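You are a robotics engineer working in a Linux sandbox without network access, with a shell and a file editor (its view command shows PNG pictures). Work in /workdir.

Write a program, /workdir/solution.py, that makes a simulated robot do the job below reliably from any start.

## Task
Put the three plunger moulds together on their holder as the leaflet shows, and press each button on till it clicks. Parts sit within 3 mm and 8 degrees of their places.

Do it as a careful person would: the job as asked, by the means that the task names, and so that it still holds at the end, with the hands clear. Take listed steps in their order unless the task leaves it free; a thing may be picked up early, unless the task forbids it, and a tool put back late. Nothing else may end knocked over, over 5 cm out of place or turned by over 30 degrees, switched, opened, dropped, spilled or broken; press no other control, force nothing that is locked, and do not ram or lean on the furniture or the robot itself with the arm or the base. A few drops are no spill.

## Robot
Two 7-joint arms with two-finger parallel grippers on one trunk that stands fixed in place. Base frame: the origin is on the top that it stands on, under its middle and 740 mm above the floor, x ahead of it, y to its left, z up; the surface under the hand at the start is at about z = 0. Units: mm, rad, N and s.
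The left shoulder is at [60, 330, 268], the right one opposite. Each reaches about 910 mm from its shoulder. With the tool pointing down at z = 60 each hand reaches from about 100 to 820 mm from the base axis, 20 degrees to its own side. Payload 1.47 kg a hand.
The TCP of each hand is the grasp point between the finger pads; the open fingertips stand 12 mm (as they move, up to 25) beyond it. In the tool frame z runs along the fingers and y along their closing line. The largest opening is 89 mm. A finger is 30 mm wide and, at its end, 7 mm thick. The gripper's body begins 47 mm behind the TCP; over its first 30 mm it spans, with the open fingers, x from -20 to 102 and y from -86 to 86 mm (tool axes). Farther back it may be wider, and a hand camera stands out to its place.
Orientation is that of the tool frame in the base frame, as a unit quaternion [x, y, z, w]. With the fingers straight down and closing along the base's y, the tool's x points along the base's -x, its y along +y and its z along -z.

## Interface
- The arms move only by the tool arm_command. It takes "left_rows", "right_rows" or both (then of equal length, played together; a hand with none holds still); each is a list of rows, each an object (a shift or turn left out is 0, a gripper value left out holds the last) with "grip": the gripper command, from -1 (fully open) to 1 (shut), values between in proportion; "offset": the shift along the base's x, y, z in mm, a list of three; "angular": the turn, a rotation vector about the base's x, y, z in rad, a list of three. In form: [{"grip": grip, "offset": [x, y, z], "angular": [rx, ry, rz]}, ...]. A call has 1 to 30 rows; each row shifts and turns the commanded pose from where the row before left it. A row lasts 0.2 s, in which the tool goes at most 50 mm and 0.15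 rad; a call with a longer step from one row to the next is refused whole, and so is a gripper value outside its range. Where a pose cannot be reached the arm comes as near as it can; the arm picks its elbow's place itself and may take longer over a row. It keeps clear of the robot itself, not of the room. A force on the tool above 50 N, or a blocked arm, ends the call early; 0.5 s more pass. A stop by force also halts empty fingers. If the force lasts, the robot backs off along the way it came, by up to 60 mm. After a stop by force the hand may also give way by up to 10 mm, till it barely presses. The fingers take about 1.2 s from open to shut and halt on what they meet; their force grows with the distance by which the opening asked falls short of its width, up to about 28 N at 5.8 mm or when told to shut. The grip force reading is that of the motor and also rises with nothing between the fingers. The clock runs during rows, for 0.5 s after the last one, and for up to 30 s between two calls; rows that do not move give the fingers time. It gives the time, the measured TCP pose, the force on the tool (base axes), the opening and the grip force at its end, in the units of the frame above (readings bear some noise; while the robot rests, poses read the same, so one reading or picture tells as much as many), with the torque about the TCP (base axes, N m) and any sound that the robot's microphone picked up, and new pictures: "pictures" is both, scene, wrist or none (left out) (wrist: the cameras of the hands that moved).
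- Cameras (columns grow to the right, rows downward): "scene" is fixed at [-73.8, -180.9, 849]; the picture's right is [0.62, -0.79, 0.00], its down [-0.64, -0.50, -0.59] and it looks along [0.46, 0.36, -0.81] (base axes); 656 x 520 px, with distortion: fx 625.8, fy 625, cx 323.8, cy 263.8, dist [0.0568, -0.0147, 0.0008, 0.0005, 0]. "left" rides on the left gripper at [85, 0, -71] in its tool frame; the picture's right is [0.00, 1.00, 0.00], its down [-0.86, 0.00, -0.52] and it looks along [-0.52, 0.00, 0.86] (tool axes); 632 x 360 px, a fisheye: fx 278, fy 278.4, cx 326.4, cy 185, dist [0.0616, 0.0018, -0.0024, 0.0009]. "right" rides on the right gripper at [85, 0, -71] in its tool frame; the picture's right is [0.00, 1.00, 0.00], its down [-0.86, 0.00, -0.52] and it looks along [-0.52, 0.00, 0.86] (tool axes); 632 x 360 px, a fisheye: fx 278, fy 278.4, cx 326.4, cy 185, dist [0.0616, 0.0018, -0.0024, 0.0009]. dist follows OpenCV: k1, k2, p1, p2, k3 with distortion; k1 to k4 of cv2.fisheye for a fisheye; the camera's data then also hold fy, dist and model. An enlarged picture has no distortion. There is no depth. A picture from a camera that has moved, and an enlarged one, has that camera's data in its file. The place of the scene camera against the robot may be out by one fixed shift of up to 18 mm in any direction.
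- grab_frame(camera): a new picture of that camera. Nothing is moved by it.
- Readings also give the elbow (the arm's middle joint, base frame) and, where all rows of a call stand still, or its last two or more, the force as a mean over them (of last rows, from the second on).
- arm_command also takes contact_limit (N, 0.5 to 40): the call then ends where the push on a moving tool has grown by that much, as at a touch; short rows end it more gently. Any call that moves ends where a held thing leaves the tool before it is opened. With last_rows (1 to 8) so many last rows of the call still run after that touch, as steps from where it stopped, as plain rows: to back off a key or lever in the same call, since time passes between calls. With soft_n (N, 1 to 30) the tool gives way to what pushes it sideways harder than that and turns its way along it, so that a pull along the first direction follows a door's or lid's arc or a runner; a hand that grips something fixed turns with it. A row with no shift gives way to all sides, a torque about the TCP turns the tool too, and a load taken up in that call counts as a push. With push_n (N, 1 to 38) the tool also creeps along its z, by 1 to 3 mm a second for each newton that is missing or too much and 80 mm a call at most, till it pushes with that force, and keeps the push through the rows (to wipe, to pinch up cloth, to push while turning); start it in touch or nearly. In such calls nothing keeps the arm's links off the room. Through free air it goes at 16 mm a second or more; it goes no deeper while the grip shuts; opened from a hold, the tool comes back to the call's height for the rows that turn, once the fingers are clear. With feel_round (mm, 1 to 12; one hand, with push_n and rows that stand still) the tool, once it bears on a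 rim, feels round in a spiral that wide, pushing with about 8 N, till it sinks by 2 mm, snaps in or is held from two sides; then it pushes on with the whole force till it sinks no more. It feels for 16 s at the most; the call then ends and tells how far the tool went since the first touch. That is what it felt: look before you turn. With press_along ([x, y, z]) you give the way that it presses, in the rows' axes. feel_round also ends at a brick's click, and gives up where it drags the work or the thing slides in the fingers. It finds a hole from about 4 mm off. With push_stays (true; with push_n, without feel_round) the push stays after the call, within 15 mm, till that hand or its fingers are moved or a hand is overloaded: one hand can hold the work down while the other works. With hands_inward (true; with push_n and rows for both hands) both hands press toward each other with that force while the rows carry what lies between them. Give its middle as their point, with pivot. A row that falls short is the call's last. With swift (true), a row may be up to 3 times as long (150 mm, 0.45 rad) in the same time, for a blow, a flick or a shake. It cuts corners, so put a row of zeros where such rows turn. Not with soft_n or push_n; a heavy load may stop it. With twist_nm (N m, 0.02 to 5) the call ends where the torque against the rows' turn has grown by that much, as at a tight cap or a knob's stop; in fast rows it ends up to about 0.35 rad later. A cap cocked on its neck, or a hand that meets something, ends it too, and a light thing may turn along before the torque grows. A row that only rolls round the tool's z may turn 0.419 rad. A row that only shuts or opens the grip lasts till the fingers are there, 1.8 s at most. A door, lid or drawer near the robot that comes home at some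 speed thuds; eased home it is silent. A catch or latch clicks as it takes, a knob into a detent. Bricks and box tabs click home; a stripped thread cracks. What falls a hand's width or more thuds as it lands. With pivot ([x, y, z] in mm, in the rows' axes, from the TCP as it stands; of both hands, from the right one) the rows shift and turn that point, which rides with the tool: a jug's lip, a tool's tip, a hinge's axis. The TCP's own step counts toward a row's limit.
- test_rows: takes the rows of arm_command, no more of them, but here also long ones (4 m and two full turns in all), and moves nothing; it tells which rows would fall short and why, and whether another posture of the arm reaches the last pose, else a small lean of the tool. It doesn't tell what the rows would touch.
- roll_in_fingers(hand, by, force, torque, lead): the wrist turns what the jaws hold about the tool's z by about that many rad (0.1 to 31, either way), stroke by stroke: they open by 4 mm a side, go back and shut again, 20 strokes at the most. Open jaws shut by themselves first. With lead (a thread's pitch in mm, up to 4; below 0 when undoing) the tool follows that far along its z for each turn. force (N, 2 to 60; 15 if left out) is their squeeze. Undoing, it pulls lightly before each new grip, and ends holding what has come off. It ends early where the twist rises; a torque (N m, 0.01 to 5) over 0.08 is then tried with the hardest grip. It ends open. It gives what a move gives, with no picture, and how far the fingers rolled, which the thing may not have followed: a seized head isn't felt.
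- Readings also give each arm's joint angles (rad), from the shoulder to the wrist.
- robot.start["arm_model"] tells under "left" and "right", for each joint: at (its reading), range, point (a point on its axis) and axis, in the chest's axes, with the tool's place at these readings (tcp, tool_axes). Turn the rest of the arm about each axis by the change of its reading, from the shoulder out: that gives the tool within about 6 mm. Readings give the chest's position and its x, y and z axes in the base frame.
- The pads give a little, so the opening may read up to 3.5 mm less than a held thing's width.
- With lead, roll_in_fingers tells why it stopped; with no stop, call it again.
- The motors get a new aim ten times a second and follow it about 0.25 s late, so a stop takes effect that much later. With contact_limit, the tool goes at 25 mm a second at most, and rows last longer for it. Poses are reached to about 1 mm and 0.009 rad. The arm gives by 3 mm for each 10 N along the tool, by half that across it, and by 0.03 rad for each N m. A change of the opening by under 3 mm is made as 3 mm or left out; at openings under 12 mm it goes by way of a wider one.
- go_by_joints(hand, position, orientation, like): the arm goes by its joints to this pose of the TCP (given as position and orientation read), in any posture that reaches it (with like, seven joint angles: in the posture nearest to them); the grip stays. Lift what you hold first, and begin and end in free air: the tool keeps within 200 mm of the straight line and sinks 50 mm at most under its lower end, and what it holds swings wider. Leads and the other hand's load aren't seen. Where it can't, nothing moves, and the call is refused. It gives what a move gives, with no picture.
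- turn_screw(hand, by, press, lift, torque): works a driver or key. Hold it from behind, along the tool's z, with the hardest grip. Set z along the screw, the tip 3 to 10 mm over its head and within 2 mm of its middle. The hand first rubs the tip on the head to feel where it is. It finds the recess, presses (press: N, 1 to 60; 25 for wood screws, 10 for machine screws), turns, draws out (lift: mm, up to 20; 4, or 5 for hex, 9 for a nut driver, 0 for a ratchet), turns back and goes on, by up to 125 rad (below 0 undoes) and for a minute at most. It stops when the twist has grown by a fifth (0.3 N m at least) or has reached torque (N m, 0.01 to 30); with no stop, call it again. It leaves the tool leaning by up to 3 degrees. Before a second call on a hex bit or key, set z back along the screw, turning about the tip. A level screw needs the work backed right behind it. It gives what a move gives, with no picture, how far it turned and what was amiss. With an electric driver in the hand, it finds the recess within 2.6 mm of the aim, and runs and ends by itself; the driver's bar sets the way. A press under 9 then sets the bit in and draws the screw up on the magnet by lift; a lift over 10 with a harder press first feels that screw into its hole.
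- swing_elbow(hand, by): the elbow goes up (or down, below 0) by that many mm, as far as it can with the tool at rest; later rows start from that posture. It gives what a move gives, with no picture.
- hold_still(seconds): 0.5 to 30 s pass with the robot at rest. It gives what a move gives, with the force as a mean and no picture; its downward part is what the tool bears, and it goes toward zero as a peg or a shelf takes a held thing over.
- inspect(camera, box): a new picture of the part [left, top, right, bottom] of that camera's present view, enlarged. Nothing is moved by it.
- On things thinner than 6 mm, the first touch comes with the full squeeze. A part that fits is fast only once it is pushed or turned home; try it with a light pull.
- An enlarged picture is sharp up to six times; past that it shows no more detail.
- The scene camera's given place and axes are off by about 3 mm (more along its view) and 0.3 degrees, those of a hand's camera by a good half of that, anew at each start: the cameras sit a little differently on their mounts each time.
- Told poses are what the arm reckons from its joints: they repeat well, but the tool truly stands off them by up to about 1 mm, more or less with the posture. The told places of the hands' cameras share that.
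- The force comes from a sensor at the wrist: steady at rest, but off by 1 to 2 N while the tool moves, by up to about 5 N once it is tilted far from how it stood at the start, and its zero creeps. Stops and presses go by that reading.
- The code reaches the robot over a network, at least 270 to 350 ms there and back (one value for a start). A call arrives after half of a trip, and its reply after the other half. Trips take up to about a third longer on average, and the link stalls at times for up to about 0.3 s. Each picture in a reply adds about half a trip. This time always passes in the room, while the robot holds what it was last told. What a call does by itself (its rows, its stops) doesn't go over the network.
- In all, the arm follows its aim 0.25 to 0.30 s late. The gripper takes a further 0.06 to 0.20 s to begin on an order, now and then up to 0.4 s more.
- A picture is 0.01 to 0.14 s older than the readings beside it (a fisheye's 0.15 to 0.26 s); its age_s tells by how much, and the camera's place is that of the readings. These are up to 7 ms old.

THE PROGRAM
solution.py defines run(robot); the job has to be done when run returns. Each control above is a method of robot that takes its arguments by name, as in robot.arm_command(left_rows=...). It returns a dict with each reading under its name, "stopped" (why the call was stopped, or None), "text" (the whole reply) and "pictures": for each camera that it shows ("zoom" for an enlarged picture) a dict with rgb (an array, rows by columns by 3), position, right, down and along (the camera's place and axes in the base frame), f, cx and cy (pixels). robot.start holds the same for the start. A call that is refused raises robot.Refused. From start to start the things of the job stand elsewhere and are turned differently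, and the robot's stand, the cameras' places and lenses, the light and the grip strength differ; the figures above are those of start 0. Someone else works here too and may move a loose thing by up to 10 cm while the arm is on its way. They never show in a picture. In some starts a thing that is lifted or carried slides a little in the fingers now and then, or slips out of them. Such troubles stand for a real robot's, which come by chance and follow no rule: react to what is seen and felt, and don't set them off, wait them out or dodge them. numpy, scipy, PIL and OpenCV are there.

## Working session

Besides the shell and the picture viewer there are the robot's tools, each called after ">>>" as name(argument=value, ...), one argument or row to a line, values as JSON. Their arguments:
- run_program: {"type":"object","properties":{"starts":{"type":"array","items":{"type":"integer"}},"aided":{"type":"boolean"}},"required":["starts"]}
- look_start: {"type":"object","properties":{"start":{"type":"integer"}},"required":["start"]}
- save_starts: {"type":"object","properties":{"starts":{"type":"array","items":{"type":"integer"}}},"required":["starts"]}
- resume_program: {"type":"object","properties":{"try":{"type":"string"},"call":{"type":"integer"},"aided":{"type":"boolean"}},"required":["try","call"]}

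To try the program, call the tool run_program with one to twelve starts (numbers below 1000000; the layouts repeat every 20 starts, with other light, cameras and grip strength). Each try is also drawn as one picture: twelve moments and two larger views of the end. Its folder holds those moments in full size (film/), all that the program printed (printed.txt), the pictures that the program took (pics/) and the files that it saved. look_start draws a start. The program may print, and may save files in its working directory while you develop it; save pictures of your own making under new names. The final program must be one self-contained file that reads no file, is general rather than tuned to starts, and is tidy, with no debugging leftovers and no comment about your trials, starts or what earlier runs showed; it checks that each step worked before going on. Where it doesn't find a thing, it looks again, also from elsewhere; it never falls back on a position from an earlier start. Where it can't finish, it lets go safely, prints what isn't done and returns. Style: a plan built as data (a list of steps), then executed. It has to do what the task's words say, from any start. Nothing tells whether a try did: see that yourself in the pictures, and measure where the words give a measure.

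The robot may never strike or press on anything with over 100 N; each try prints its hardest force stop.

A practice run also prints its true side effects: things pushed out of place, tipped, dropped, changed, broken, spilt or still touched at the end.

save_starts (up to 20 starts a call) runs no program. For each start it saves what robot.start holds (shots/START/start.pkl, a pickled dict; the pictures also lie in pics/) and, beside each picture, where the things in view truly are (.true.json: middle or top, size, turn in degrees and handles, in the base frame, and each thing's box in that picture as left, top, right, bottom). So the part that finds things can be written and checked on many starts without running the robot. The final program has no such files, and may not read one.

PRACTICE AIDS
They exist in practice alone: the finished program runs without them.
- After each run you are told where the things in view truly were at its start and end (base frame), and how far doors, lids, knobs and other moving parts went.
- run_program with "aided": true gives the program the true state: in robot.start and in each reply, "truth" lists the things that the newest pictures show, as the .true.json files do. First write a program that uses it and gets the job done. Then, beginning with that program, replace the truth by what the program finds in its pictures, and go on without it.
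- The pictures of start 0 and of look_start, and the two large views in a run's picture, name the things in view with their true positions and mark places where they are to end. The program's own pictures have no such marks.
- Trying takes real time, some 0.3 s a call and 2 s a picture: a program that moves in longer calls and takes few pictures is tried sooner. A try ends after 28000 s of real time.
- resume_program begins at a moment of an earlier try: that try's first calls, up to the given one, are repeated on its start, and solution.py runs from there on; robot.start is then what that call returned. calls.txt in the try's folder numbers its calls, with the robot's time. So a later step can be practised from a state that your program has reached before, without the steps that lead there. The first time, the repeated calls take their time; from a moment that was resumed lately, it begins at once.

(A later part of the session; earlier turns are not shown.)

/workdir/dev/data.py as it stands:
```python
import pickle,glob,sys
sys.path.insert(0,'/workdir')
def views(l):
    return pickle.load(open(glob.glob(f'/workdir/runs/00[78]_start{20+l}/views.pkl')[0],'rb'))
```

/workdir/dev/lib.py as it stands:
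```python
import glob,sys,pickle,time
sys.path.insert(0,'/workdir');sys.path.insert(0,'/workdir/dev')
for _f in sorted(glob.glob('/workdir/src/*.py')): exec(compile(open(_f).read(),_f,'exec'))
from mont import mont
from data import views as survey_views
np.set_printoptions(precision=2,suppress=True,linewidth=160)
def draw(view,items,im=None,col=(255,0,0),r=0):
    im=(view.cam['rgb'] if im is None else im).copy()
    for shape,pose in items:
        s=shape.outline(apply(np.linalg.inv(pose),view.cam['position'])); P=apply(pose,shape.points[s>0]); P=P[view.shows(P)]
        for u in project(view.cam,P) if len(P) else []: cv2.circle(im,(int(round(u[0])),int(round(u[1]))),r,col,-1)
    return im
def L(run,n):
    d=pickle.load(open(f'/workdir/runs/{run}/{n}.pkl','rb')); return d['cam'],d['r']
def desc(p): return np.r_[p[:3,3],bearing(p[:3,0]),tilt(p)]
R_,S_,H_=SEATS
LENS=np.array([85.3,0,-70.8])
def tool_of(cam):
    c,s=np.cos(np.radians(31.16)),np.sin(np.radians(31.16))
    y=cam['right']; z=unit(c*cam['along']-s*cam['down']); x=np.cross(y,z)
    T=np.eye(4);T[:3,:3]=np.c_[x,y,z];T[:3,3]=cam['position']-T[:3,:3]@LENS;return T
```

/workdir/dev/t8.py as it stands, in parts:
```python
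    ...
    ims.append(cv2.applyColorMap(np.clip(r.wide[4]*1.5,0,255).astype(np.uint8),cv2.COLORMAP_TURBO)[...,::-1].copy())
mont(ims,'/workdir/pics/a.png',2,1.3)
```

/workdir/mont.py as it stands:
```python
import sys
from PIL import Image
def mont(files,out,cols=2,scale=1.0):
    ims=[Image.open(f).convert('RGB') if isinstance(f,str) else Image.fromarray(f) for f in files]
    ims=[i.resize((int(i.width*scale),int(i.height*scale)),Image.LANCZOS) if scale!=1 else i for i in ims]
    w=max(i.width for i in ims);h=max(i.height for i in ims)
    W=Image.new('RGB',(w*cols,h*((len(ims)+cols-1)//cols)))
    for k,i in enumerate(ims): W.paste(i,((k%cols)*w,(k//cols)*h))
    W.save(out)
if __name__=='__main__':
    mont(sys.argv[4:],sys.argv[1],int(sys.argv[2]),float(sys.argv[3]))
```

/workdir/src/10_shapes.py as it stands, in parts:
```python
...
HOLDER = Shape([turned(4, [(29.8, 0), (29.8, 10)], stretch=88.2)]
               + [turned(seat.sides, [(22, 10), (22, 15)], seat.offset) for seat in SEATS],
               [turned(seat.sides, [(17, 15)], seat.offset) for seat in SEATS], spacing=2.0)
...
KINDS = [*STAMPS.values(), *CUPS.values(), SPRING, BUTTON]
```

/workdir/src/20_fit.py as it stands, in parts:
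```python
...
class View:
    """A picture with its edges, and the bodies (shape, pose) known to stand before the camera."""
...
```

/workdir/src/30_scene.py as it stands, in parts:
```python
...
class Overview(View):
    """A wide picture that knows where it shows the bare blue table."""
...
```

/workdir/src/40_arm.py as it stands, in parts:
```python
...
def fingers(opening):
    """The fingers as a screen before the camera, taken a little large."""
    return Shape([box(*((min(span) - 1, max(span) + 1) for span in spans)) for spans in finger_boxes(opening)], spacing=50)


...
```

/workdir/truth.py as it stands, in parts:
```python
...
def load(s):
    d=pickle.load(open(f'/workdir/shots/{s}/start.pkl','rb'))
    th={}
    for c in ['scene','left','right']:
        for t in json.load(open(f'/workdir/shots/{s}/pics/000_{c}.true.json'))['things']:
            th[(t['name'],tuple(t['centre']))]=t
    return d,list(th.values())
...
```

>>> run_program(
  starts=[42,43],
  aided=true,
)

```text
start 42: the program ran to its end; ended at 626 s after 322 calls; force stops 0; side effects: none; picture: runs/009_start42/film.png
truly, at the start (base frame, mm): round stamp middle [410.0, 32.0, 32.0], turned 78.0 degrees; round mould cup middle [261.0, -102.0, 15.0], turned 163.0 degrees; mould spring middle [182.0, 116.0, 10.0], turned 5.0 degrees; square stamp middle [439.0, 99.0, 32.0], turned 84.0 degrees; square mould cup middle [234.0, 87.0, 15.0], turned 110.0 degrees; mould spring middle [334.0, 223.0, 10.0], turned -122.0 degrees; hexagon stamp middle [281.0, 240.0, 32.0], turned -158.0 degrees; hexagon mould cup middle [220.0, -40.0, 15.0], turned -83.0 degrees; mould spring middle [340.0, 262.0, 10.0], turned -71.0 degrees; mould button middle [393.0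, 181.0, 8.0], turned 59.0 degrees; mould button middle [470.0, -47.0, 8.0], turned 70.0 degrees; mould button middle [484.0, -242.0, 8.0], turned 124.0 degrees; leaflet middle [624.0, 31.0, 133.0], turned -90.0 degrees; press barrel middle [433.0, -340.0, 44.0], turned -90.0 degrees; press die middle [343.0, -290.0, 4.0], turned -90.0 degrees; press die middle [258.0, -290.0, 4.0], turned -90.0 degrees
truly, at the end (base frame, mm): round stamp middle [344.0, 116.0, 42.0], turned 70.0 degrees; round mould cup middle [344.0, 115.0, 30.0], turned 156.0 degrees; mould spring middle [408.0, 53.0, 7.0], turned 88.0 degrees; square stamp middle [343.0, 41.0, 42.0], turned 90.0 degrees; square mould cup middle [343.0, 40.0, 30.0], turned 90.0 degrees; mould spring middle [342.0, 41.0, 55.0], turned -122.0 degrees; hexagon stamp middle [343.0, -36.0, 42.0], turned -150.0 degrees; hexagon mould cup middle [343.0, -36.0, 30.0], turned -91.0 degrees; mould spring middle [345.0, 116.0, 55.0], turned -64.0 degrees; mould button middle [393.0, 181.0, 8.0], turned 59.0 degrees; mould button middle [470.0, -47.0, 8.0], turned 70.0 degrees; mould button middle [484.0, -242.0, 8.0], turned 124.0 degrees; press barrel middle [433.0, -340.0, 44.0], turned -90.0 degrees; press die middle [343.0, -365.0, 4.0], turned -90.0 degrees; press ring middle [253.0, -365.0, 11.0], turned -60.0 degrees; press die middle [343.0, -290.0, 4.0], turned -90.0 degrees
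spring: there is no clear way to take the spring
spring: the spring caught on the way in
spring: there is no clear way to take the spring
spring: there is no clear way to take the spring
spring: the spring caught on the way in
spring: there is no clear way to take the spring
spring: there is no clear way to take the spring

start 43: the program ran to its end; ended at 428 s after 211 calls; force stops 0; side effects: none; picture: runs/009_start43/film.png
truly, at the start (base frame, mm): round stamp middle [443.0, -54.0, 32.0], turned -28.0 degrees; round mould cup middle [225.0, -18.0, 15.0], turned 93.0 degrees; mould spring middle [343.0, -123.0, 10.0], turned -143.0 degrees; square stamp middle [469.0, 125.0, 32.0], turned 81.0 degrees; square mould cup middle [133.0, 21.0, 15.0], turned -133.0 degrees; mould spring middle [280.0, -11.0, 10.0], turned -126.0 degrees; hexagon stamp middle [271.0, 169.0, 32.0], turned 99.0 degrees; hexagon mould cup middle [442.0, -204.0, 15.0], turned -171.0 degrees; mould spring middle [205.0, 97.0, 10.0], turned -178.0 degrees; mould button middle [238.0, -136.0, 8.0], turned 152.0 degrees; mould button middle [352.0, -181.0, 8.0], turned -121.0 degrees; mould button middle [410.0, 215.0, 8.0], turned -89.0 degrees; leaflet middle [621.0, 18.0, 133.0], turned -91.0 degrees; press barrel middle [433.0, -340.0, 44.0], turned -90.0 degrees; press die middle [343.0, -290.0, 4.0], turned -90.0 degrees; press die middle [258.0, -290.0, 4.0], turned -90.0 degrees
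truly, at the end (base frame, mm): round stamp middle [344.0, 116.0, 42.0], turned -35.0 degrees; round mould cup middle [225.0, -18.0, 15.0], turned 93.0 degrees; mould spring middle [343.0, -123.0, 10.0], turned -143.0 degrees; square stamp middle [344.0, 39.0, 42.0], turned 90.0 degrees; square mould cup middle [133.0, 21.0, 15.0], turned -133.0 degrees; mould spring middle [280.0, -11.0, 10.0], turned -126.0 degrees; hexagon stamp middle [343.0, -36.0, 42.0], turned 89.0 degrees; hexagon mould cup middle [442.0, -204.0, 15.0], turned -171.0 degrees; mould spring middle [205.0, 97.0, 10.0], turned -178.0 degrees; mould button middle [238.0, -136.0, 8.0], turned 152.0 degrees; mould button middle [352.0, -181.0, 8.0], turned -121.0 degrees; mould button middle [410.0, 215.0, 8.0], turned -89.0 degrees; press barrel middle [433.0, -340.0, 44.0], turned -90.0 degrees; press die middle [343.0, -365.0, 4.0], turned -90.0 degrees; press ring middle [253.0, -365.0, 11.0], turned -60.0 degrees; press die middle [343.0, -290.0, 4.0], turned -90.0 degrees
hexagon stamp: the hexagon stamp caught on the way in
hexagon stamp: no hexagon stamp is to be seen
hexagon stamp: no hexagon stamp is to be seen
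hexagon stamp: no hexagon stamp is to be seen
hexagon stamp: no hexagon stamp is to be seen
hexagon stamp: no hexagon stamp is to be seen
```

```bash
cd /workdir && grep -v "survey\|engage" runs/009_start43/log.txt | cut -c1-200 | head -60
```

```text
SURVEY [342.8  40.   -0.9  90.2   0. ] round cup(345,-366;0)0.42 square cup(131,19;0)0.54 hexagon cup(443,-203;0)0.57 round cup(225,-18;0)0.53 square stamp(469,126;0)0.48 round stamp(270,168;0)0.50 ro
== round stamp [270.2 168.6  32. ]
#23 test ok
   grasp left (yaw -225 pitch 0) (yaw -232 pitch -0)
#24 t58 pick<assemble<run l [272.3 167.3 113.9] F [-0.1 -0.4  0.1] w 23.7 0.2   
   fit001 recognise round stamp [271.1 168.4   0.5   0.    0. ] moved [ 0.9 -0.2  0.5  0. ] s0.52 err [ 0.1 -0.6  0.5] yaw -9.0 hexagon stamp
   fit001 recognise square stamp [270.9 168.6   0.    8.8   0. ] moved [0.7 0.1 0.  8.8] s0.46 err [-0.1 -0.4  0. ] yaw -0.2 hexagon stamp
   fit001 recognise square stamp [271.  168.5   0.2  38.8   0. ] moved [ 0.8 -0.   0.2  8.8] s0.48 err [-0.  -0.5  0.2] yaw -0.2 hexagon stamp
   fit001 recognise square stamp [270.7 168.8  -0.3  49.3   0. ] moved [  0.5   0.2  -0.3 -10.7] s0.45 err [-0.3 -0.2 -0.3] yaw 10.3 hexagon stamp
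   fit001 recognise hexagon stamp [271.  168.5   0.3 -20.9   0. ] moved [  0.8  -0.    0.3 -20.9] s0.69 err [-0.  -0.5  0.3] yaw 0.1 hexagon stamp
   fit001 recognise hexagon stamp [271.  168.5   0.3  39.1   0. ] moved [ 0.8 -0.   0.3  9.1] s0.69 err [-0.  -0.5  0.3] yaw 0.1 hexagon stamp
== round stamp [443.2 -53.2  31.4]
#26 test ok
   grasp left (yaw -225 pitch 0) (yaw -232 pitch -0)
#27 t64 pick<assemble<run l [444.1 -53.9 113.8] F [-0.2 -0.2  0. ] w 23.7 0.0   
   fit002 recognise round stamp [442.9 -53.8   0.    0.    0. ] moved [-0.3 -0.6  0.   0. ] s0.72 err [-0.1  0.2  0. ] yaw -2.0 round stamp
   fit002 recognise square stamp [442.6 -53.6  -0.5   2.3   0. ] moved [-0.6 -0.3 -0.5  2.3] s0.46 err [-0.4  0.4 -0.5] yaw 0.3 round stamp
   fit002 recognise square stamp [442.7 -53.6  -0.5  34.5   0. ] moved [-0.5 -0.4 -0.5  4.5] s0.45 err [-0.3  0.4 -0.5] yaw 2.5 round stamp
   fit002 recognise square stamp [442.6 -53.5  -0.6  58.5   0. ] moved [-0.6 -0.3 -0.6 -1.5] s0.46 err [-0.4  0.5 -0.6] yaw -3.5 round stamp
   fit002 recognise hexagon stamp [442.6 -53.5  -0.7  -3.1   0. ] moved [-0.6 -0.3 -0.7 -3.1] s0.54 err [-0.4  0.5 -0.7] yaw -5.1 round stamp
   fit002 recognise hexagon stamp [442.6 -53.6  -0.5  34.8   0. ] moved [-0.6 -0.3 -0.5  4.8] s0.53 err [-0.4  0.4 -0.5] yaw 2.8 round stamp
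#29 t66 pick<assemble<run l [444.9 -54.6 114. ] F [-0.2 -0.3 -0.2] w 23.7 0.0   
#30 t69 pick<assemble<run l [444.7 -54.8  57.5] F [-0.1 -0.5 -0.2] w 23.7 0.1   
   fit003 pick round stamp [442.8 -54.    0.1   0.    0. ] moved [-0.1 -0.1  0.1  0. ] s0.61 err [-0.2  0.   0.1] yaw -2.0 round stamp
#32 t71 set_jaws<pick<assemble l [444.7 -55.   57.8] F [-0.3 -0.4 -0.3] w 8.1 28.1   
#33 t74 place<assemble<run l [343.8 115.5  79.8] F [ 0.  -0.4  0.1] w 8.1 28.2   
   fit004 sight_held round stamp [342.4 117.   23.   -7.1   0.9] moved [0.4 0.2 0.6 0. ] s0.50 err [-0.4 -0.4  1. ] yaw -2.1 round stamp
   fit005 sight_holder holder [342.5  39.8  -0.3  89.9   0. ] moved [-0.3 -0.2  0.6 -0.3] s0.55 
#36 t76 place<assemble<run l [344.9 114.3  79.8] F [ 0.1 -0.3  0. ] w 8.1 27.8   
#37 t78 place<assemble<run l [344.2 114.9  67.9] F [-1.4  0.7 -0.2] w 8.1 28.4   
#38 t79 set_jaws<place<assemble l [344.9 114.2  67.6] F [ 0.  -0.3 -0.1] w 19.6 0.2   
#39 t80 place<assemble<run l [344.3 114.5 125.8] F [ 0.  -0.1  0.1] w 20.0 0.0   
   fit006 place round stamp [343.1 115.9  10.6  -7.1   0.4] moved [0.5 0.1 0.9 0. ] s0.68 err [-0.8 -0.3  0.5] yaw -2.1 round stamp
== square stamp [469.3 126.2  30.5]
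#41 test ok
   grasp left (yaw -249 pitch 0) (yaw -240 pitch -0)
#42 t84 pick<assemble<run l [470.8 125.7 112.6] F [-0.1  0.  -0.1] w 24.1 0.1   
   fit007 recognise round stamp [468.3 125.    0.6   0.    0. ] moved [-1.  -1.2  0.6  0. ] s0.39 err [-0.7 -0.   0.6] yaw 9.0 square stamp
   fit007 recognise square stamp [468.2 125.2   0.3  -9.3   0. ] moved [-1.1 -1.   0.3 -9.3] s0.56 err [-0.8  0.2  0.3] yaw -0.3 square stamp
   fit007 recognise square stamp [468.2 125.2   0.3  -9.3   0. ] moved [ -1.1  -1.    0.3 -39.3] s0.56 err [-0.8  0.2  0.3] yaw -0.3 square stamp
   fit007 recognise square stamp [468.2 125.2   0.3  80.6   0. ] moved [-1.1 -1.   0.3 20.6] s0.56 err [-0.8  0.2  0.3] yaw -0.4 square stamp
   fit007 recognise hexagon stamp [468.2 125.1   0.4  -9.2   0. ] moved [-1.  -1.1  0.4 -9.2] s0.38 err [-0.8  0.1  0.4] yaw -0.2 square stamp
   fit007 recognise hexagon stamp [468.2 125.3   0.2  20.7   0. ] moved [-1.1 -1.   0.2 -9.3] s0.38 err [-0.8  0.3  0.2] yaw -0.3 square stamp
#44 t86 pick<assemble<run l [469.6 124.7 112.4] F [ 0.   0.  -0.2] w 24.1 0.2   
#45 t89 pick<assemble<run l [469.4 124.7  58. ] F [-0.4 -0.4 -0.5] w 23.7 0.0   
   fit008 pick square stamp [468.3 125.3   0.1  -9.4   0. ] moved [ 0.1  0.1 -0.2 -0. ] s0.53 err [-0.7  0.3  0.1] yaw -0.4 square stamp
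#47 t92 set_jaws<pick<assemble l [469.5 124.7  58.2] F [-0.2 -0.2 -0.3] w 8.1 27.5   
#48 t94 place<assemble<run l [343.9  38.8  80. ] F [-0.3 -0.3 -0.4] w 8.1 27.9   
   fit009 sight_held square stamp [343.4  39.3  22.7  -0.2   0.5] moved [ 0.5  0.3  0.5 -0.2] s0.44 err [-0.5 -0.9  0.7] yaw -0.2 square stamp
   fit010 sight_holder holder [342.8  39.9  -0.2  89.9   0. ] moved [-0.1 -0.2  0.7 -0.3] s0.53 
#51 t96 place<assemble<run l [344.   39.2  81.1] F [-0.3 -0.3 -0.4] w 8.1 27.8   
#52 t98 place<assemble<run l [343.6  39.1  68.3] F [-1.1 -0.1  0.1] w 8.1 27.7   
#53 t99 set_jaws<place<assemble l [344.5  38.6  68.5] F [-0.2 -0.3 -0.1] w 19.6 0.0   
#54 t100 place<assemble<run l [343.9  38.7 127. ] F [-0.2 -0.5 -0.1] w 19.6 0.2   
   fit011 place square stamp [343.2  39.3  10.6  -0.1   0.4] moved [ 0.5 -0.6  0.9  0. ] s0.64 err [-0.7  0.1  0.6] yaw -0.1 square stamp
== hexagon stamp [271.  168.5  32.3]
#56 test ok
   grasp left (yaw -216 pitch 0) (yaw -225 pitch -0)
#57 t104 pick<assemble<run l [271.7 168.4 115.2] F [-0.1 -0.2 -0.3] w 23.7 0.0   
   fit012 recognise round stamp [271.2 168.2   0.5   0.    0. ] moved [ 0.2 -0.3  0.5  0. ] s0.54 err [ 0.2 -0.8  0.5] yaw -9.0 hexagon stamp
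```

```bash
cd /workdir && grep -v "survey\|engage\|recognise" runs/009_start43/log.txt | cut -c1-200 | grep -A12 "fit013"; echo; grep -v "survey\|engage\|recognise\|set_jaws\| pick<" runs/009_start42/log.txt | cut -c1-220 | sed -n '/== spring/,$p' | head -70
```

```text
   fit013 pick hexagon stamp [271.  168.8  -0.1 -20.8   0. ] moved [-0.   0.5 -0.3 -0. ] s0.58 err [-0.  -0.2 -0.1] yaw 0.2 hexagon stamp
#62 t112 set_jaws<pick<assemble l [272.4 167.4  57.7] F [-0.2 -0.3 -0.3] w 8.1 27.7   
#63 t115 place<assemble<run l [344.2 -37.8  79.1] F [-0.4 -0.2 -0.5] w 8.1 27.9   
   fit014 sight_held hexagon stamp [343.  -36.2  22.  -29.7   0.4] moved [-0.3  0.2  0.5 -0.2] s0.44 err [ 0.1 -0.3  1. ] yaw -0.7 hexagon stamp
   fit015 sight_holder holder [342.7  40.3   0.2  90.    0. ] moved [-0.1  0.3  1.1 -0.2] s0.59 
#66 t117 place<assemble<run l [345.  -37.7  80.4] F [-0.3 -0.4 -0.4] w 8.1 27.8   
#67 t119 place<assemble<run l [345.2 -38.1  71.2] F [-0.4 -0.2 -0.4] w 8.1 27.9 stopped in row 4 (left hand): the force on the tool changed by as much as was asked; the commanded pose now lies on the 
PRINT hexagon stamp: the hexagon stamp caught on the way in
#68 t121 set_jaws<assemble<run l [345.2 -38.2  71.3] F [-0.4 -0.5 -0.4] w 23.7 0.0   
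#69 t122 assemble<run<run l [344.8 -38.  199.6] F [-0.4 -0.4 -0.2] w 23.7 0.0   
SURVEY [342.8  40.   -0.9  90.2   0. ] square cup(131,19;0)0.54 round cup(342,-366;0)0.30 hexagon cup(443,-203;0)0.54 round cup(224,-18;0)0.56 button(237,-135;0)0.65 button(409,214;0)0.78 button(352,-
PRINT hexagon stamp: no hexagon stamp is to be seen
#92 t174 set_jaws<assemble<run l [320.3 509.5 229.6] F [-0.1 -0.5 -0.4] w 24.1 0.1   

== spring [ 266.  -384.     9.8]
PRINT spring: there is no clear way to take the spring
#117 t199 assemble<run<run l [343.5 -37.6 201. ] F [ 0.2  0.1 -0.5] w 29.6 0.0   
SURVEY [342.9  40.6  -0.6  89.7   0. ] button(484,-242;0)0.67 button(470,-45;0)0.73 button(392,181;0)0.59 spring(342,258;0)0.75 spring(336,220;0)0.74 spring(182,114;0)0.68 spring(438,-366;0)0.39 spring(418,-324;0)0.36 sp
== spring [342.  258.    9.8]
#140 test ok
   grasp left (yaw -270 pitch 0) (yaw -262 pitch -0)
   fit033 pick spring [340.  259.5   0.8   0.    0. ] moved [ 0.4 -1.5  0.6  0. ] s0.54 err [-0.  -2.5  0.6] yaw 11.0 mould spring
#147 t262 place<assemble<run l [345.  115.5 113.6] F [ 0.2  0.  -0.3] w 13.5 27.8   
   fit034 sight_held spring [344.5 116.5  81.5   7.9   5.4] moved [0.3 2.2 0.1 0. ] s0.59 err [-0.4 -1.4  0.2] yaw 11.9 mould spring
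   fit035 sight_holder holder [343.3  39.5  -0.9  90.1   0. ] moved [ 0.4 -1.2 -0.3  0.4] s0.79 
#150 t264 place<assemble<run l [344.6 117.7 114.4] F [ 0.2 -0.1 -0.2] w 13.5 27.8   
#151 t267 place<assemble<run l [345.2 117.2  78.4] F [0.5 0.3 1. ] w 13.5 28.1   
#153 t270 place<assemble<run l [345.1 117.1 126.9] F [ 0.3  0.1 -0.2] w 26.0 0.1   
   fit036 place spring [343.7 115.1  45.3   8.3   1.6] moved [ 0.6 -0.3  1.2  0. ] s0.60 err [-1.1 -1.1  0. ] yaw 12.3 mould spring
== spring [336.  220.    9.8]
#155 test ok
   grasp left (yaw -210 pitch 0) (yaw -211 pitch -0)
   fit038 pick spring [336.1 221.8   1.5   0.    0. ] moved [ 1.  -0.1  1.   0. ] s0.54 err [ 2.1 -1.2  1.2] yaw 2.0 mould spring
#162 t283 place<assemble<run l [344.3  40.3 112.8] F [ 0.2  0.2 -0.1] w 13.5 28.0   
   fit039 sight_held spring [344.1  40.2  82.4  -0.8   2.3] moved [ 0.5 -0.3  0.7  0. ] s0.62 err [ 3.4 -2.   2.2] yaw 1.2 mould spring
   fit040 sight_holder holder [343.2  40.1  -1.9  90.    0. ] moved [ 0.4 -0.5 -1.3  0.3] s0.60 
#165 t286 place<assemble<run l [344.4  40.3 111.1] F [ 0.2  0.1 -0.3] w 13.5 28.1   
#166 t289 place<assemble<run l [344.   40.4  77.8] F [0.3 0.1 0.4] w 13.5 28.1 stopped in row 10 (left hand): the force on the tool changed by as much as was asked; the commanded pose now lies on the row's line, as far a
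PRINT spring: the spring caught on the way in
#168 t292 assemble<run<run l [343.7  41.2 199.4] F [ 0.3  0.  -0.3] w 29.9 0.1   
SURVEY [342.9  40.6  -0.6  89.7   0. ] round cup(342,-367;0)0.41 button(483,-242;0)0.66 button(393,180;0)0.69 button(468,-46;0)0.70 spring(276,-366;0)0.90 spring(266,-384;0)0.90 spring(184,116;0)0.48
== spring [ 276.  -366.     9.8]
PRINT spring: there is no clear way to take the spring
#192 t346 assemble<run<run l [270.4 459.7 199.1] F [ 0.4 -0.1 -0.2] w 29.9 0.1   
SURVEY [342.9  40.6  -0.6  89.7   0. ] round cup(343,-365;0)0.42 button(482,-242;0)0.71 button(468,-46;0)0.67 button(393,180;0)0.68 spring(264,-384;0)0.90 spring(184,116;0)0.67 spring(448,-356;0)0.56 spring(718,-228;0)0.
== spring [ 264.  -384.     9.8]
PRINT spring: there is no clear way to take the spring
#216 t400 assemble<run<run l [291.2 480.5 199. ] F [ 0.2 -0.1 -0.2] w 29.1 0.0   
SURVEY [342.9  40.6  -0.6  89.7   0. ] button(483,-241;0)0.68 button(469,-45;0)0.71 button(392,181;0)0.58 spring(180,118;0)0.72 spring(448,-356;0)0.44 spring(420,-320;0)0.38
== spring [180.  118.    9.8]
#239 test ok
   grasp left (yaw -240 pitch 0) (yaw -241 pitch -0)
   fit042 pick spring [182.2 114.9   0.5   0.    0. ] moved [-0.4  0.1  0.5  0. ] s0.55 err [ 0.2 -1.1  0.3] yaw -5.0 mould spring
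#246 t464 place<assemble<run l [346.1  40.6 111.5] F [ 0.3 -0.1 -0.5] w 14.3 28.2   
   fit043 sight_held spring [344.4  42.5  82.4  -0.3   5.1] moved [1.4 2.  0.5 0.1] s0.59 err [-0.2 -1.3  1.1] yaw -3.3 mould spring
   fit044 sight_holder holder [343.4  39.2  -1.   90.1   0. ] moved [ 0.5 -1.4 -0.4  0.4] s0.55 
#249 t467 place<assemble<run l [347.   39.3 109.7] F [ 0.3  0.  -0.3] w 14.3 27.8   
#250 t469 place<assemble<run l [347.7  39.5 104.5] F [ 0.2 -0.1 -0.1] w 14.0 28.1 stopped in row 4 (left hand): the force on the tool changed by as much as was asked; the commanded pose now lies on the row's line, as far
PRINT spring: the spring caught on the way in
#252 t472 assemble<run<run l [346.2  39.8 200.7] F [ 0.4 -0.3  0. ] w 29.1 0.1   
SURVEY [342.9  40.6  -0.6  89.7   0. ] round cup(342,-367;0)0.41 button(483,-242;0)0.65 button(393,180;0)0.71 button(469,-46;0)0.68 spring(266,-384;0)0.90 spring(276,-366;0)0.90 spring(718,-230;0)0.73 spring(410,52;0)0.6
== spring [ 266.  -384.     9.8]
PRINT spring: there is no clear way to take the spring
#276 t526 assemble<run<run l [269.1 460.3 200.3] F [ 0.4 -0.2 -0.2] w 29.9 0.1   
SURVEY [342.9  40.6  -0.6  89.7   0. ] round cup(343,-366;0)0.41 button(482,-242;0)0.71 button(468,-46;0)0.70 button(393,180;0)0.67 spring(264,-384;0)0.90 spring(276,-364;0)0.90 spring(406,54;0)0.69 spring(718,-254;0)0.5
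== spring [ 264.  -384.     9.8]
PRINT spring: there is no clear way to take the spring
#300 t578 assemble<run<run l [290.3 479.9 199.2] F [ 0.4 -0.3 -0.4] w 29.1 0.1   
SURVEY [342.9  40.6  -0.6  89.7   0. ] button(483,-241;0)0.68 button(470,-46;0)0.71 button(392,181;0)0.62 spring(718,-252;0)0.77 spring(408,52;0)0.67 spring(416,-326;0)0.44 spring(450,-354;0)0.41
```

```bash
cd /workdir && cat >> dev/lib.py <<'E'
KN={k.name:k for k in KINDS}
def rundir(tag):
    return sorted(glob.glob(f'/workdir/runs/*{tag}'))[-1]
def loadfit(path):
    d=pickle.load(open(path,'rb')); d['cam']['rgb']=cv2.imdecode(d['cam']['rgb'],1)
    d['view']=View(d['cam'],[(KN[n].shape if isinstance(n,str) else fingers(n),q) for n,q in d['screens']])
    d['shape']=HOLDER if d['name']=='holder' else KN[d['name']].shape
    return d
def loadsurvey(path):
    return [Overview({**c,'rgb':cv2.imdecode(c['rgb'],1)},[(fingers(89),p)]) for c,p in pickle.load(open(path,'rb'))]
E
cat > dev/show.py <<'E'
from lib import *
ims=[];raw='-r' in sys.argv
for a in sys.argv[1:]:
    if a=='-r': continue
    if 'start' in a: R=rundir(a);continue
    d=loadfit(f'{R}/fit{int(a):03d}.pkl');im=(255*(d['cam']['rgb']/255.)**.75).astype(np.uint8)
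    if not raw: im=draw(d['view'],[(d['shape'],d['pose'])],im,r=1)
    cv2.putText(im,a+' '+d['who'].split('<')[0],(5,25),0,.9,(255,255,0),2);ims.append(im)
mont(ims,'/workdir/pics/a.png',min(4,len(ims)),.7)
E
cd dev; python show.py start42 32 33 34 36 38 39 42 43 -r; grep "#67" ../runs/009_start43/log.txt
```

```text
#67 t119 place<assemble<run l [345.2 -38.1  71.2] F [-0.4 -0.2 -0.4] w 8.1 27.9 stopped in row 4 (left hand): the force on the tool changed by as much as was asked; the commanded pose now lies on the row's line, as far along as the tool got  
```

View /workdir/pics/a.png

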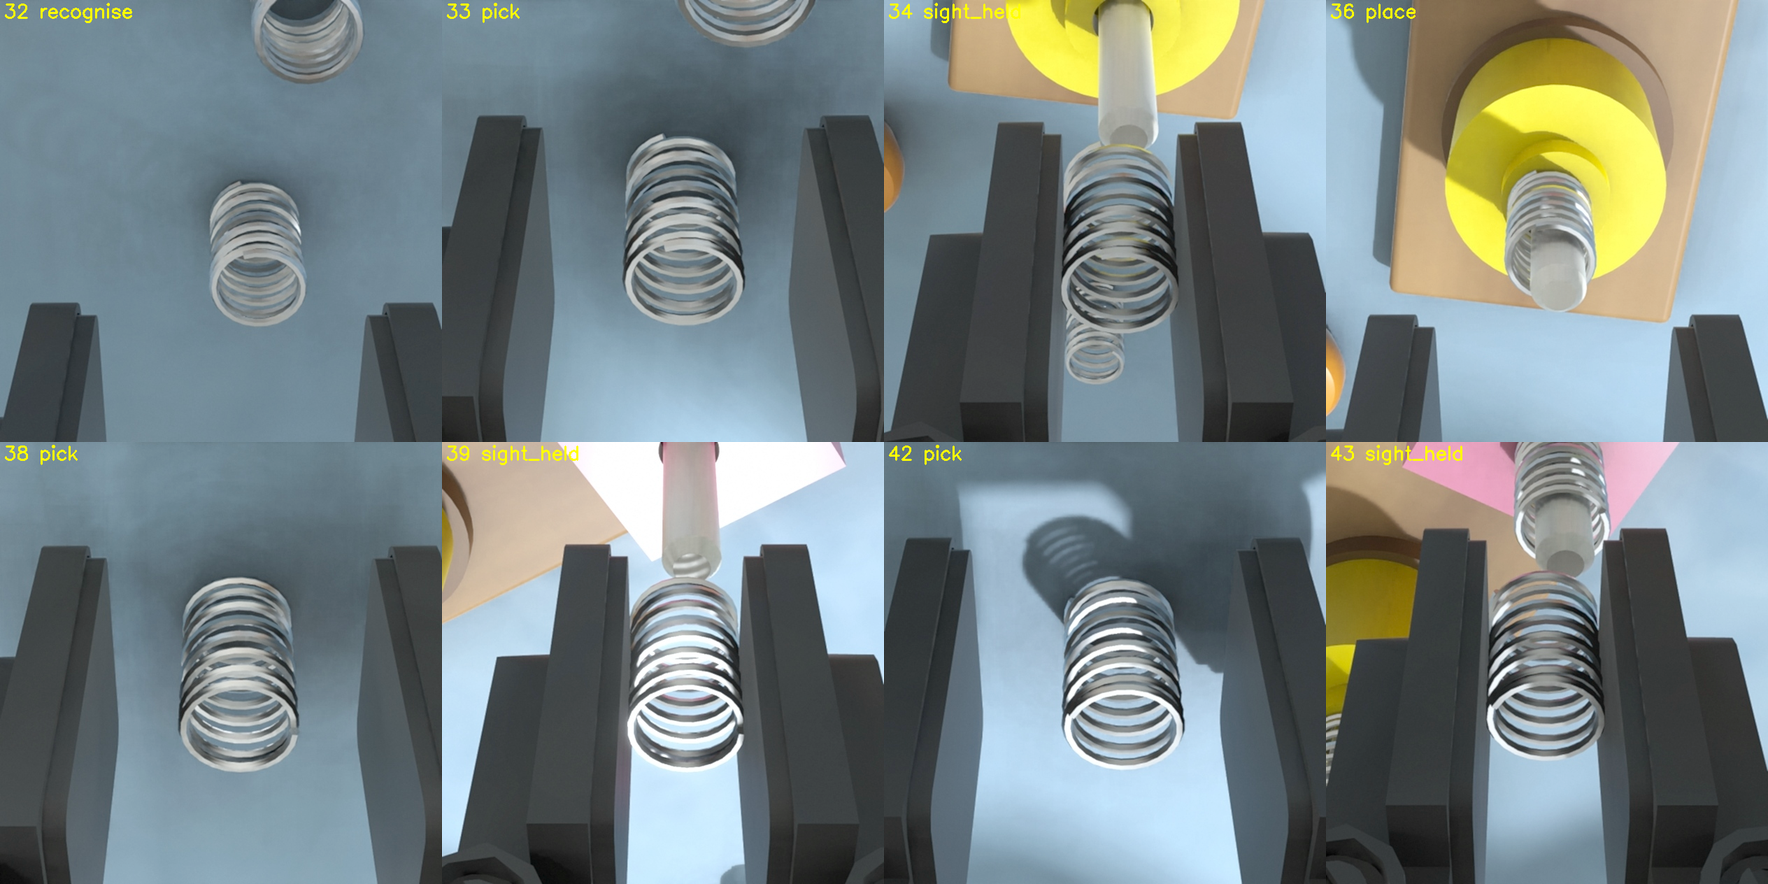

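```bash
cd /workdir && ls && wc -l src/*.py dev/*.py && cat build.sh && cat src/00_head.py src/10_shapes.py src/20_fit.py
```

```text
build.sh
dev
mont.py
pics
runs
shots
solution.py
src
start0
truth.py
   61 src/00_head.py
  118 src/10_shapes.py
   79 src/20_fit.py
  190 src/30_scene.py
  166 src/40_arm.py
  218 src/50_job.py
   65 dev/base.py
    4 dev/data.py
   23 dev/dims.py
   32 dev/dims2.py
   46 dev/dims3.py
   31 dev/dims4.py
   23 dev/e1.py
   36 dev/e2.py
   37 dev/e3.py
   32 dev/e4.py
   14 dev/e5.py
   35 dev/fit.py
   31 dev/lib.py
   62 dev/shape.py
    9 dev/show.py
   68 dev/spy.py
   16 dev/t1.py
   33 dev/t2.py
   17 dev/t3.py
    9 dev/t4.py
    8 dev/t5.py
   24 dev/t6.py
   21 dev/t7.py
   18 dev/t8.py
 1526 total
#!/bin/sh
cd /workdir
if [ "$1" = final ]; then cat src/*.py > solution.py; else cat src/*.py dev/spy.py $1 > solution.py; fi
python -c "import ast;ast.parse(open('solution.py').read())" && wc -l solution.py
"""Assemble the three plunger moulds on their holder: stamps, cups, springs, buttons.

Lengths are in mm and angles in degrees, in the robot's base frame unless said otherwise.
"""
from collections import namedtuple
from dataclasses import dataclass
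from functools import lru_cache

import cv2
import numpy as np
from scipy import ndimage
from scipy.spatial.transform import Rotation


# ---------------------------------------------------------------- geometry

UP = np.array([0.0, 0.0, 1.0])


def unit(v):
    return v / (np.linalg.norm(v, axis=-1, keepdims=True) + 1e-12)


def wrap(angle, period=360.0):
    return (angle + period / 2) % period - period / 2


def frame(at=(0, 0, 0), yaw=0.0, pitch=0.0):
    """A rigid pose as a 4x4 matrix: pitched about y, then turned about z."""
    pose = np.eye(4)
    pose[:3, :3] = Rotation.from_euler("yz", [pitch, yaw], degrees=True).as_matrix()
    pose[:3, 3] = at
    return pose


def apply(pose, points):
    return np.asarray(points, float) @ pose[:3, :3].T + pose[:3, 3]


def bearing(v):
    return float(np.degrees(np.arctan2(v[1], v[0])))


def tilt(pose):
    return float(np.degrees(np.arccos(np.clip(pose[2, 2], -1, 1))))


def project(cam, points):
    """The pixels of base-frame points in a picture."""
    rel = np.atleast_2d(points) - cam["position"]
    x, y, z = rel @ cam["right"], rel @ cam["down"], rel @ cam["along"]
    if cam.get("model") == "fisheye":
        r = np.hypot(x, y) + 1e-9
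        angle = np.arctan2(r, z)
        scale = angle * np.polyval([*cam["dist"][::-1], 1], angle ** 2) / r
    else:
        scale = 1 / np.maximum(z, 1e-6)
    return np.stack([cam["f"] * x * scale + cam["cx"],
                     cam.get("fy", cam["f"]) * y * scale + cam["cy"]], axis=-1) - 0.5


# ---------------------------------------------------------------- the parts

ROUND = 48


def turned(sides, profile, shift=0.0, stretch=0.0):
    """Corner rings and face normals of a convex piece; its profile lists (apothem, height)."""
    turn = 2 * np.pi * np.arange(sides) / sides
    out = np.c_[np.cos(turn), np.sin(turn)]
    corner = np.c_[np.cos(turn + np.pi / sides), np.sin(turn + np.pi / sides)] / np.cos(np.pi / sides)
    rings = [np.c_[r * corner + np.sign(corner) * [stretch, 0] + [shift, 0], np.full(sides, z)] for r, z in profile]
    bands = [unit(np.c_[out * (z1 - z0), np.full(sides, r0 - r1)])
             for (r0, z0), (r1, z1) in zip(profile, profile[1:])]
    lid = np.tile(UP, (sides, 1))
    return rings, [-lid, *bands, lid]


def box(xs, ys, zs):
    rings, faces = turned(4, [(1, z) for z in sorted(zs)])
    return [ring * [np.ptp(xs) / 2, np.ptp(ys) / 2, 1] + [np.mean(xs), np.mean(ys), 0] for ring in rings], faces


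def hides(solid, eye, points):
    """Which points lie behind a convex solid, given by its faces' normals and offsets."""
    normals, offsets = solid
    at_eye, at_points = normals @ eye - offsets, points @ normals.T - offsets
    crossing = at_eye / (at_eye - at_points + 1e-12)
    enters = np.where(at_eye > 0, np.where(at_points < 0, crossing, 2), 0).max(axis=1)
    leaves = np.where((at_eye <= 0) & (at_points > 0), crossing, 1).min(axis=1)
    return enters < leaves - 1e-4


class Shape:
    """A body as points along its edges: convex solids, and rings such as the mouths of holes."""

    def __init__(self, solids=(), rings=(), spacing=1.2):
        self.solids, self.spacing, self.rows = [], spacing, []
        self.corners = [np.vstack(corners) for corners, _ in solids]
        for corners, faces in solids:
            for k, ring in enumerate(corners):
                for i in range(len(ring)):
                    below, above = faces[k][i], faces[k + 1][i]
                    self.add(ring[i - 1], ring[i], below, above, below @ above < 0.85, len(self.solids))
                    if k:
                        beside = faces[k][(i + 1) % len(ring)]
                        self.add(corners[k - 1][i], ring[i], below, beside, len(ring) < ROUND, len(self.solids))
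            normals = np.vstack(faces)
            self.solids.append((normals, (normals * np.vstack(corners[:1] + corners)).sum(axis=1)))
        for corners, _ in rings:
            for ring in corners:
                for i in range(len(ring)):
                    self.add(ring[i - 1], ring[i], UP, UP if solids else -UP, True, -1)
        self.points, self.tangents, self.face_a, self.face_b, self.sharp, self.owner = map(np.array, zip(*self.rows))
        self.radius = np.linalg.norm(self.points[:, :2], axis=1).max()
        self.height = self.points[:, 2].max()

    def add(self, start, end, *about):
        count = max(1, round(np.linalg.norm(end - start) / self.spacing))
        self.rows += [(start + (end - start) * (i + 0.5) / count, unit(end - start), *about) for i in range(count)]

    def outline(self, eye):
        """How plainly each edge point shows from an eye given in the body's frame."""
        front_a = ((eye - self.points) * self.face_a).sum(axis=1) > 0
        front_b = ((eye - self.points) * self.face_b).sum(axis=1) > 0
        weights = np.where(front_a != front_b, 1.0, 0.3 * (front_a & self.sharp))
        for index, solid in enumerate(self.solids):
            others = np.flatnonzero((weights > 0) & (self.owner != index))
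            weights[others] *= ~hides(solid, eye, self.points[others] + 0.02 * UP)
        return weights


Seat = namedtuple("Seat", "name sides offset colour")
SEATS = [Seat("round", ROUND, 76.0, "yellow"), Seat("square", 4, 0.0, "pink"), Seat("hexagon", 6, -76.0, "green")]
HOLDER = Shape([turned(4, [(29.8, 0), (29.8, 10)], stretch=88.2)]
               + [turned(seat.sides, [(22, 10), (22, 15)], seat.offset) for seat in SEATS],
               [turned(seat.sides, [(17, 15)], seat.offset) for seat in SEATS], spacing=2.0)


@dataclass(frozen=True)
class Kind:
    """A sort of part: how it looks, how it is held, and where it sits in its mould."""
    name: str
    colour: str
    shape: Shape
    sides: int
    width: float            # between the jaws
    hold: float             # height of the fingertips over its underside
    level: float            # height of its underside in the finished mould
    entry: float            # height of its underside where it first meets the mould
    by_flats: bool = False

    @property
    def period(self):
        return 0.0 if self.sides == ROUND else 360.0 / self.sides


def stamp_for(seat):
    shape = Shape([turned(seat.sides, [(14.2, 0), (15, 0.8), (15, 10), (13, 12)]),
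                   turned(ROUND, [(4, 12), (4, 62), (2.5, 64)])])
    return Kind(seat.name + " stamp", "white", shape, seat.sides, width=8.0, hold=32.0, level=10.0, entry=15.0)


def cup_for(seat):
    shape = Shape([turned(seat.sides, [(18.7, 0), (18.7, 25)]), turned(ROUND, [(9.05, 25), (9.05, 30)])],
                  [turned(ROUND, [(4.75, 30)])])
    return Kind(seat.name + " cup", seat.colour, shape, seat.sides, width=37.4, hold=8.0, level=15.0, entry=74.0,
                by_flats=seat.sides < ROUND)


STAMPS = {seat: stamp_for(seat) for seat in SEATS}
CUPS = {seat: cup_for(seat) for seat in SEATS}
SPRING = Kind("spring", "steel", Shape(rings=[turned(ROUND, [(6.3, z) for z in np.linspace(0.5, 19.5, 14)])]),
              ROUND, width=13.6, hold=6.0, level=45.0, entry=74.0)
BUTTON = Kind("button", "orange", Shape([turned(ROUND, [(8.7, 0), (11.7, 6.5), (12, 9), (12, 14), (10.8, 16)])]),
              ROUND, width=24.0, hold=4.0, level=65.0, entry=74.0)
KINDS = [*STAMPS.values(), *CUPS.values(), SPRING, BUTTON]


# ---------------------------------------------------------------- fitting shapes to pictures

class View:
    """A picture with its edges, and the bodies (shape, pose) known to stand before the camera."""

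    def __init__(self, cam, screens=()):
        self.cam, self.screens = cam, list(screens)
        self.log = np.log(cam["rgb"].astype(np.float32) + 12)
        smooth = cv2.GaussianBlur(self.log, (0, 0), 1.0)
        grey = smooth.mean(axis=2, keepdims=True)
        layers = np.dstack([grey, 1.5 * (smooth - grey)])
        gx, gy = (cv2.Sobel(layers, cv2.CV_32F, *order) / 8 for order in ((1, 0), (0, 1)))
        field = np.dstack([(gx * gx - gy * gy).sum(axis=2), 2 * (gx * gy).sum(axis=2)])
        power = np.linalg.norm(field, axis=2)
        self.fields = {0: field / (0.03 ** 2 + cv2.dilate(power, np.ones((5, 5))))[..., None]}

    def edges(self, blur):
        """Edge strength by doubled direction, spread over about so many pixels."""
        level = int(np.clip(round(2 * np.log2(max(blur, 1.0))), 0, 10))
        if level not in self.fields:
            self.fields[level] = cv2.GaussianBlur(self.fields[0], (0, 0), 2 ** (level / 2))
        return self.fields[level]

    def shows(self, points):
        pixels = project(self.cam, points)
        seen = ((pixels > 3) & (pixels < np.array(self.log.shape[1::-1]) - 4)).all(axis=1)
        for shape, pose in self.screens:
            back = np.linalg.inv(pose)
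            for solid in shape.solids:
                seen[seen] = ~hides(solid, apply(back, self.cam["position"]), apply(back, points[seen]))
        return seen

    def match(self, shape, pose, axes, steps, slack):
        """How well the shape's edges lie on the picture's after each small step, and their number."""
        weights = shape.outline(apply(np.linalg.inv(pose), self.cam["position"]))
        shown = np.flatnonzero(weights)
        shown = shown[self.shows(apply(pose, shape.points[shown]))]
        if len(shown) < 10:
            return np.zeros(len(steps)), 0
        points = apply(pose, shape.points[shown])
        pixels = project(self.cam, points)
        along = unit(project(self.cam, points + 0.05 * shape.tangents[shown] @ pose[:3, :3].T) - pixels)
        rates = np.array([project(self.cam, apply(nudge(axes, 0.1 * step), points)) - pixels for step in np.eye(6)])
        shifts = np.tensordot(steps, 10 * rates, 1)
        scale = self.cam["f"] / np.linalg.norm(points.mean(axis=0) - self.cam["position"])
        blur = np.hypot(slack * scale, 0.25 * np.sqrt((shifts ** 2).sum(axis=2).mean()))
        found = cv2.remap(self.edges(blur), (pixels + shifts).astype(np.float32), None, cv2.INTER_LINEAR)
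        across = np.c_[along[:, 1] ** 2 - along[:, 0] ** 2, -2 * along[:, 0] * along[:, 1]]
        return np.average((found * across).sum(axis=2), 1, weights[shown]) * max(1.0, blur), len(shown)


def nudge(axes, step):
    """The motion by a step (shift, then turn in degrees) along and about the given axes."""
    motion = frame(step[:3])
    motion[:3, :3] = Rotation.from_rotvec(step[3:], degrees=True).as_matrix()
    return axes @ motion @ np.linalg.inv(axes)


def agreement(shape, pose, views, axes=np.eye(4), steps=np.zeros((1, 6)), slack=0.25):
    scores, counts = zip(*(view.match(shape, pose, axes, steps, slack) for view in views))
    return np.dot(counts, scores) / max(sum(counts), 1)


def fit(shape, pose, views, spread, axes=None, rounds=10, slack=0.25):
    """The best pose near a guess, and its score; spread gives the doubt along and about the axes."""
    axes = frame(apply(pose, [0, 0, shape.height / 2])) if axes is None else axes
    random = np.random.default_rng(0)
    mean, cloud = np.zeros(6), np.diag(spread).astype(float)
    for _ in range(rounds):
        steps = random.standard_normal((400, len(cloud))) @ cloud
        scores = agreement(shape, nudge(axes, mean) @ pose, views, axes, steps, slack)
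        scores *= 1 - 0.01 * (((mean + steps) / np.maximum(spread, 1e-6)) ** 2).sum(axis=1)
        best = steps[np.argsort(-scores)[:30]]
        cloud = 1.15 * (best - 0.5 * best.mean(axis=0)) / np.sqrt(len(best))
        mean += best.mean(axis=0)
    pose = nudge(axes, mean) @ pose
    return pose, float(agreement(shape, pose, views, slack=slack)[0])
```

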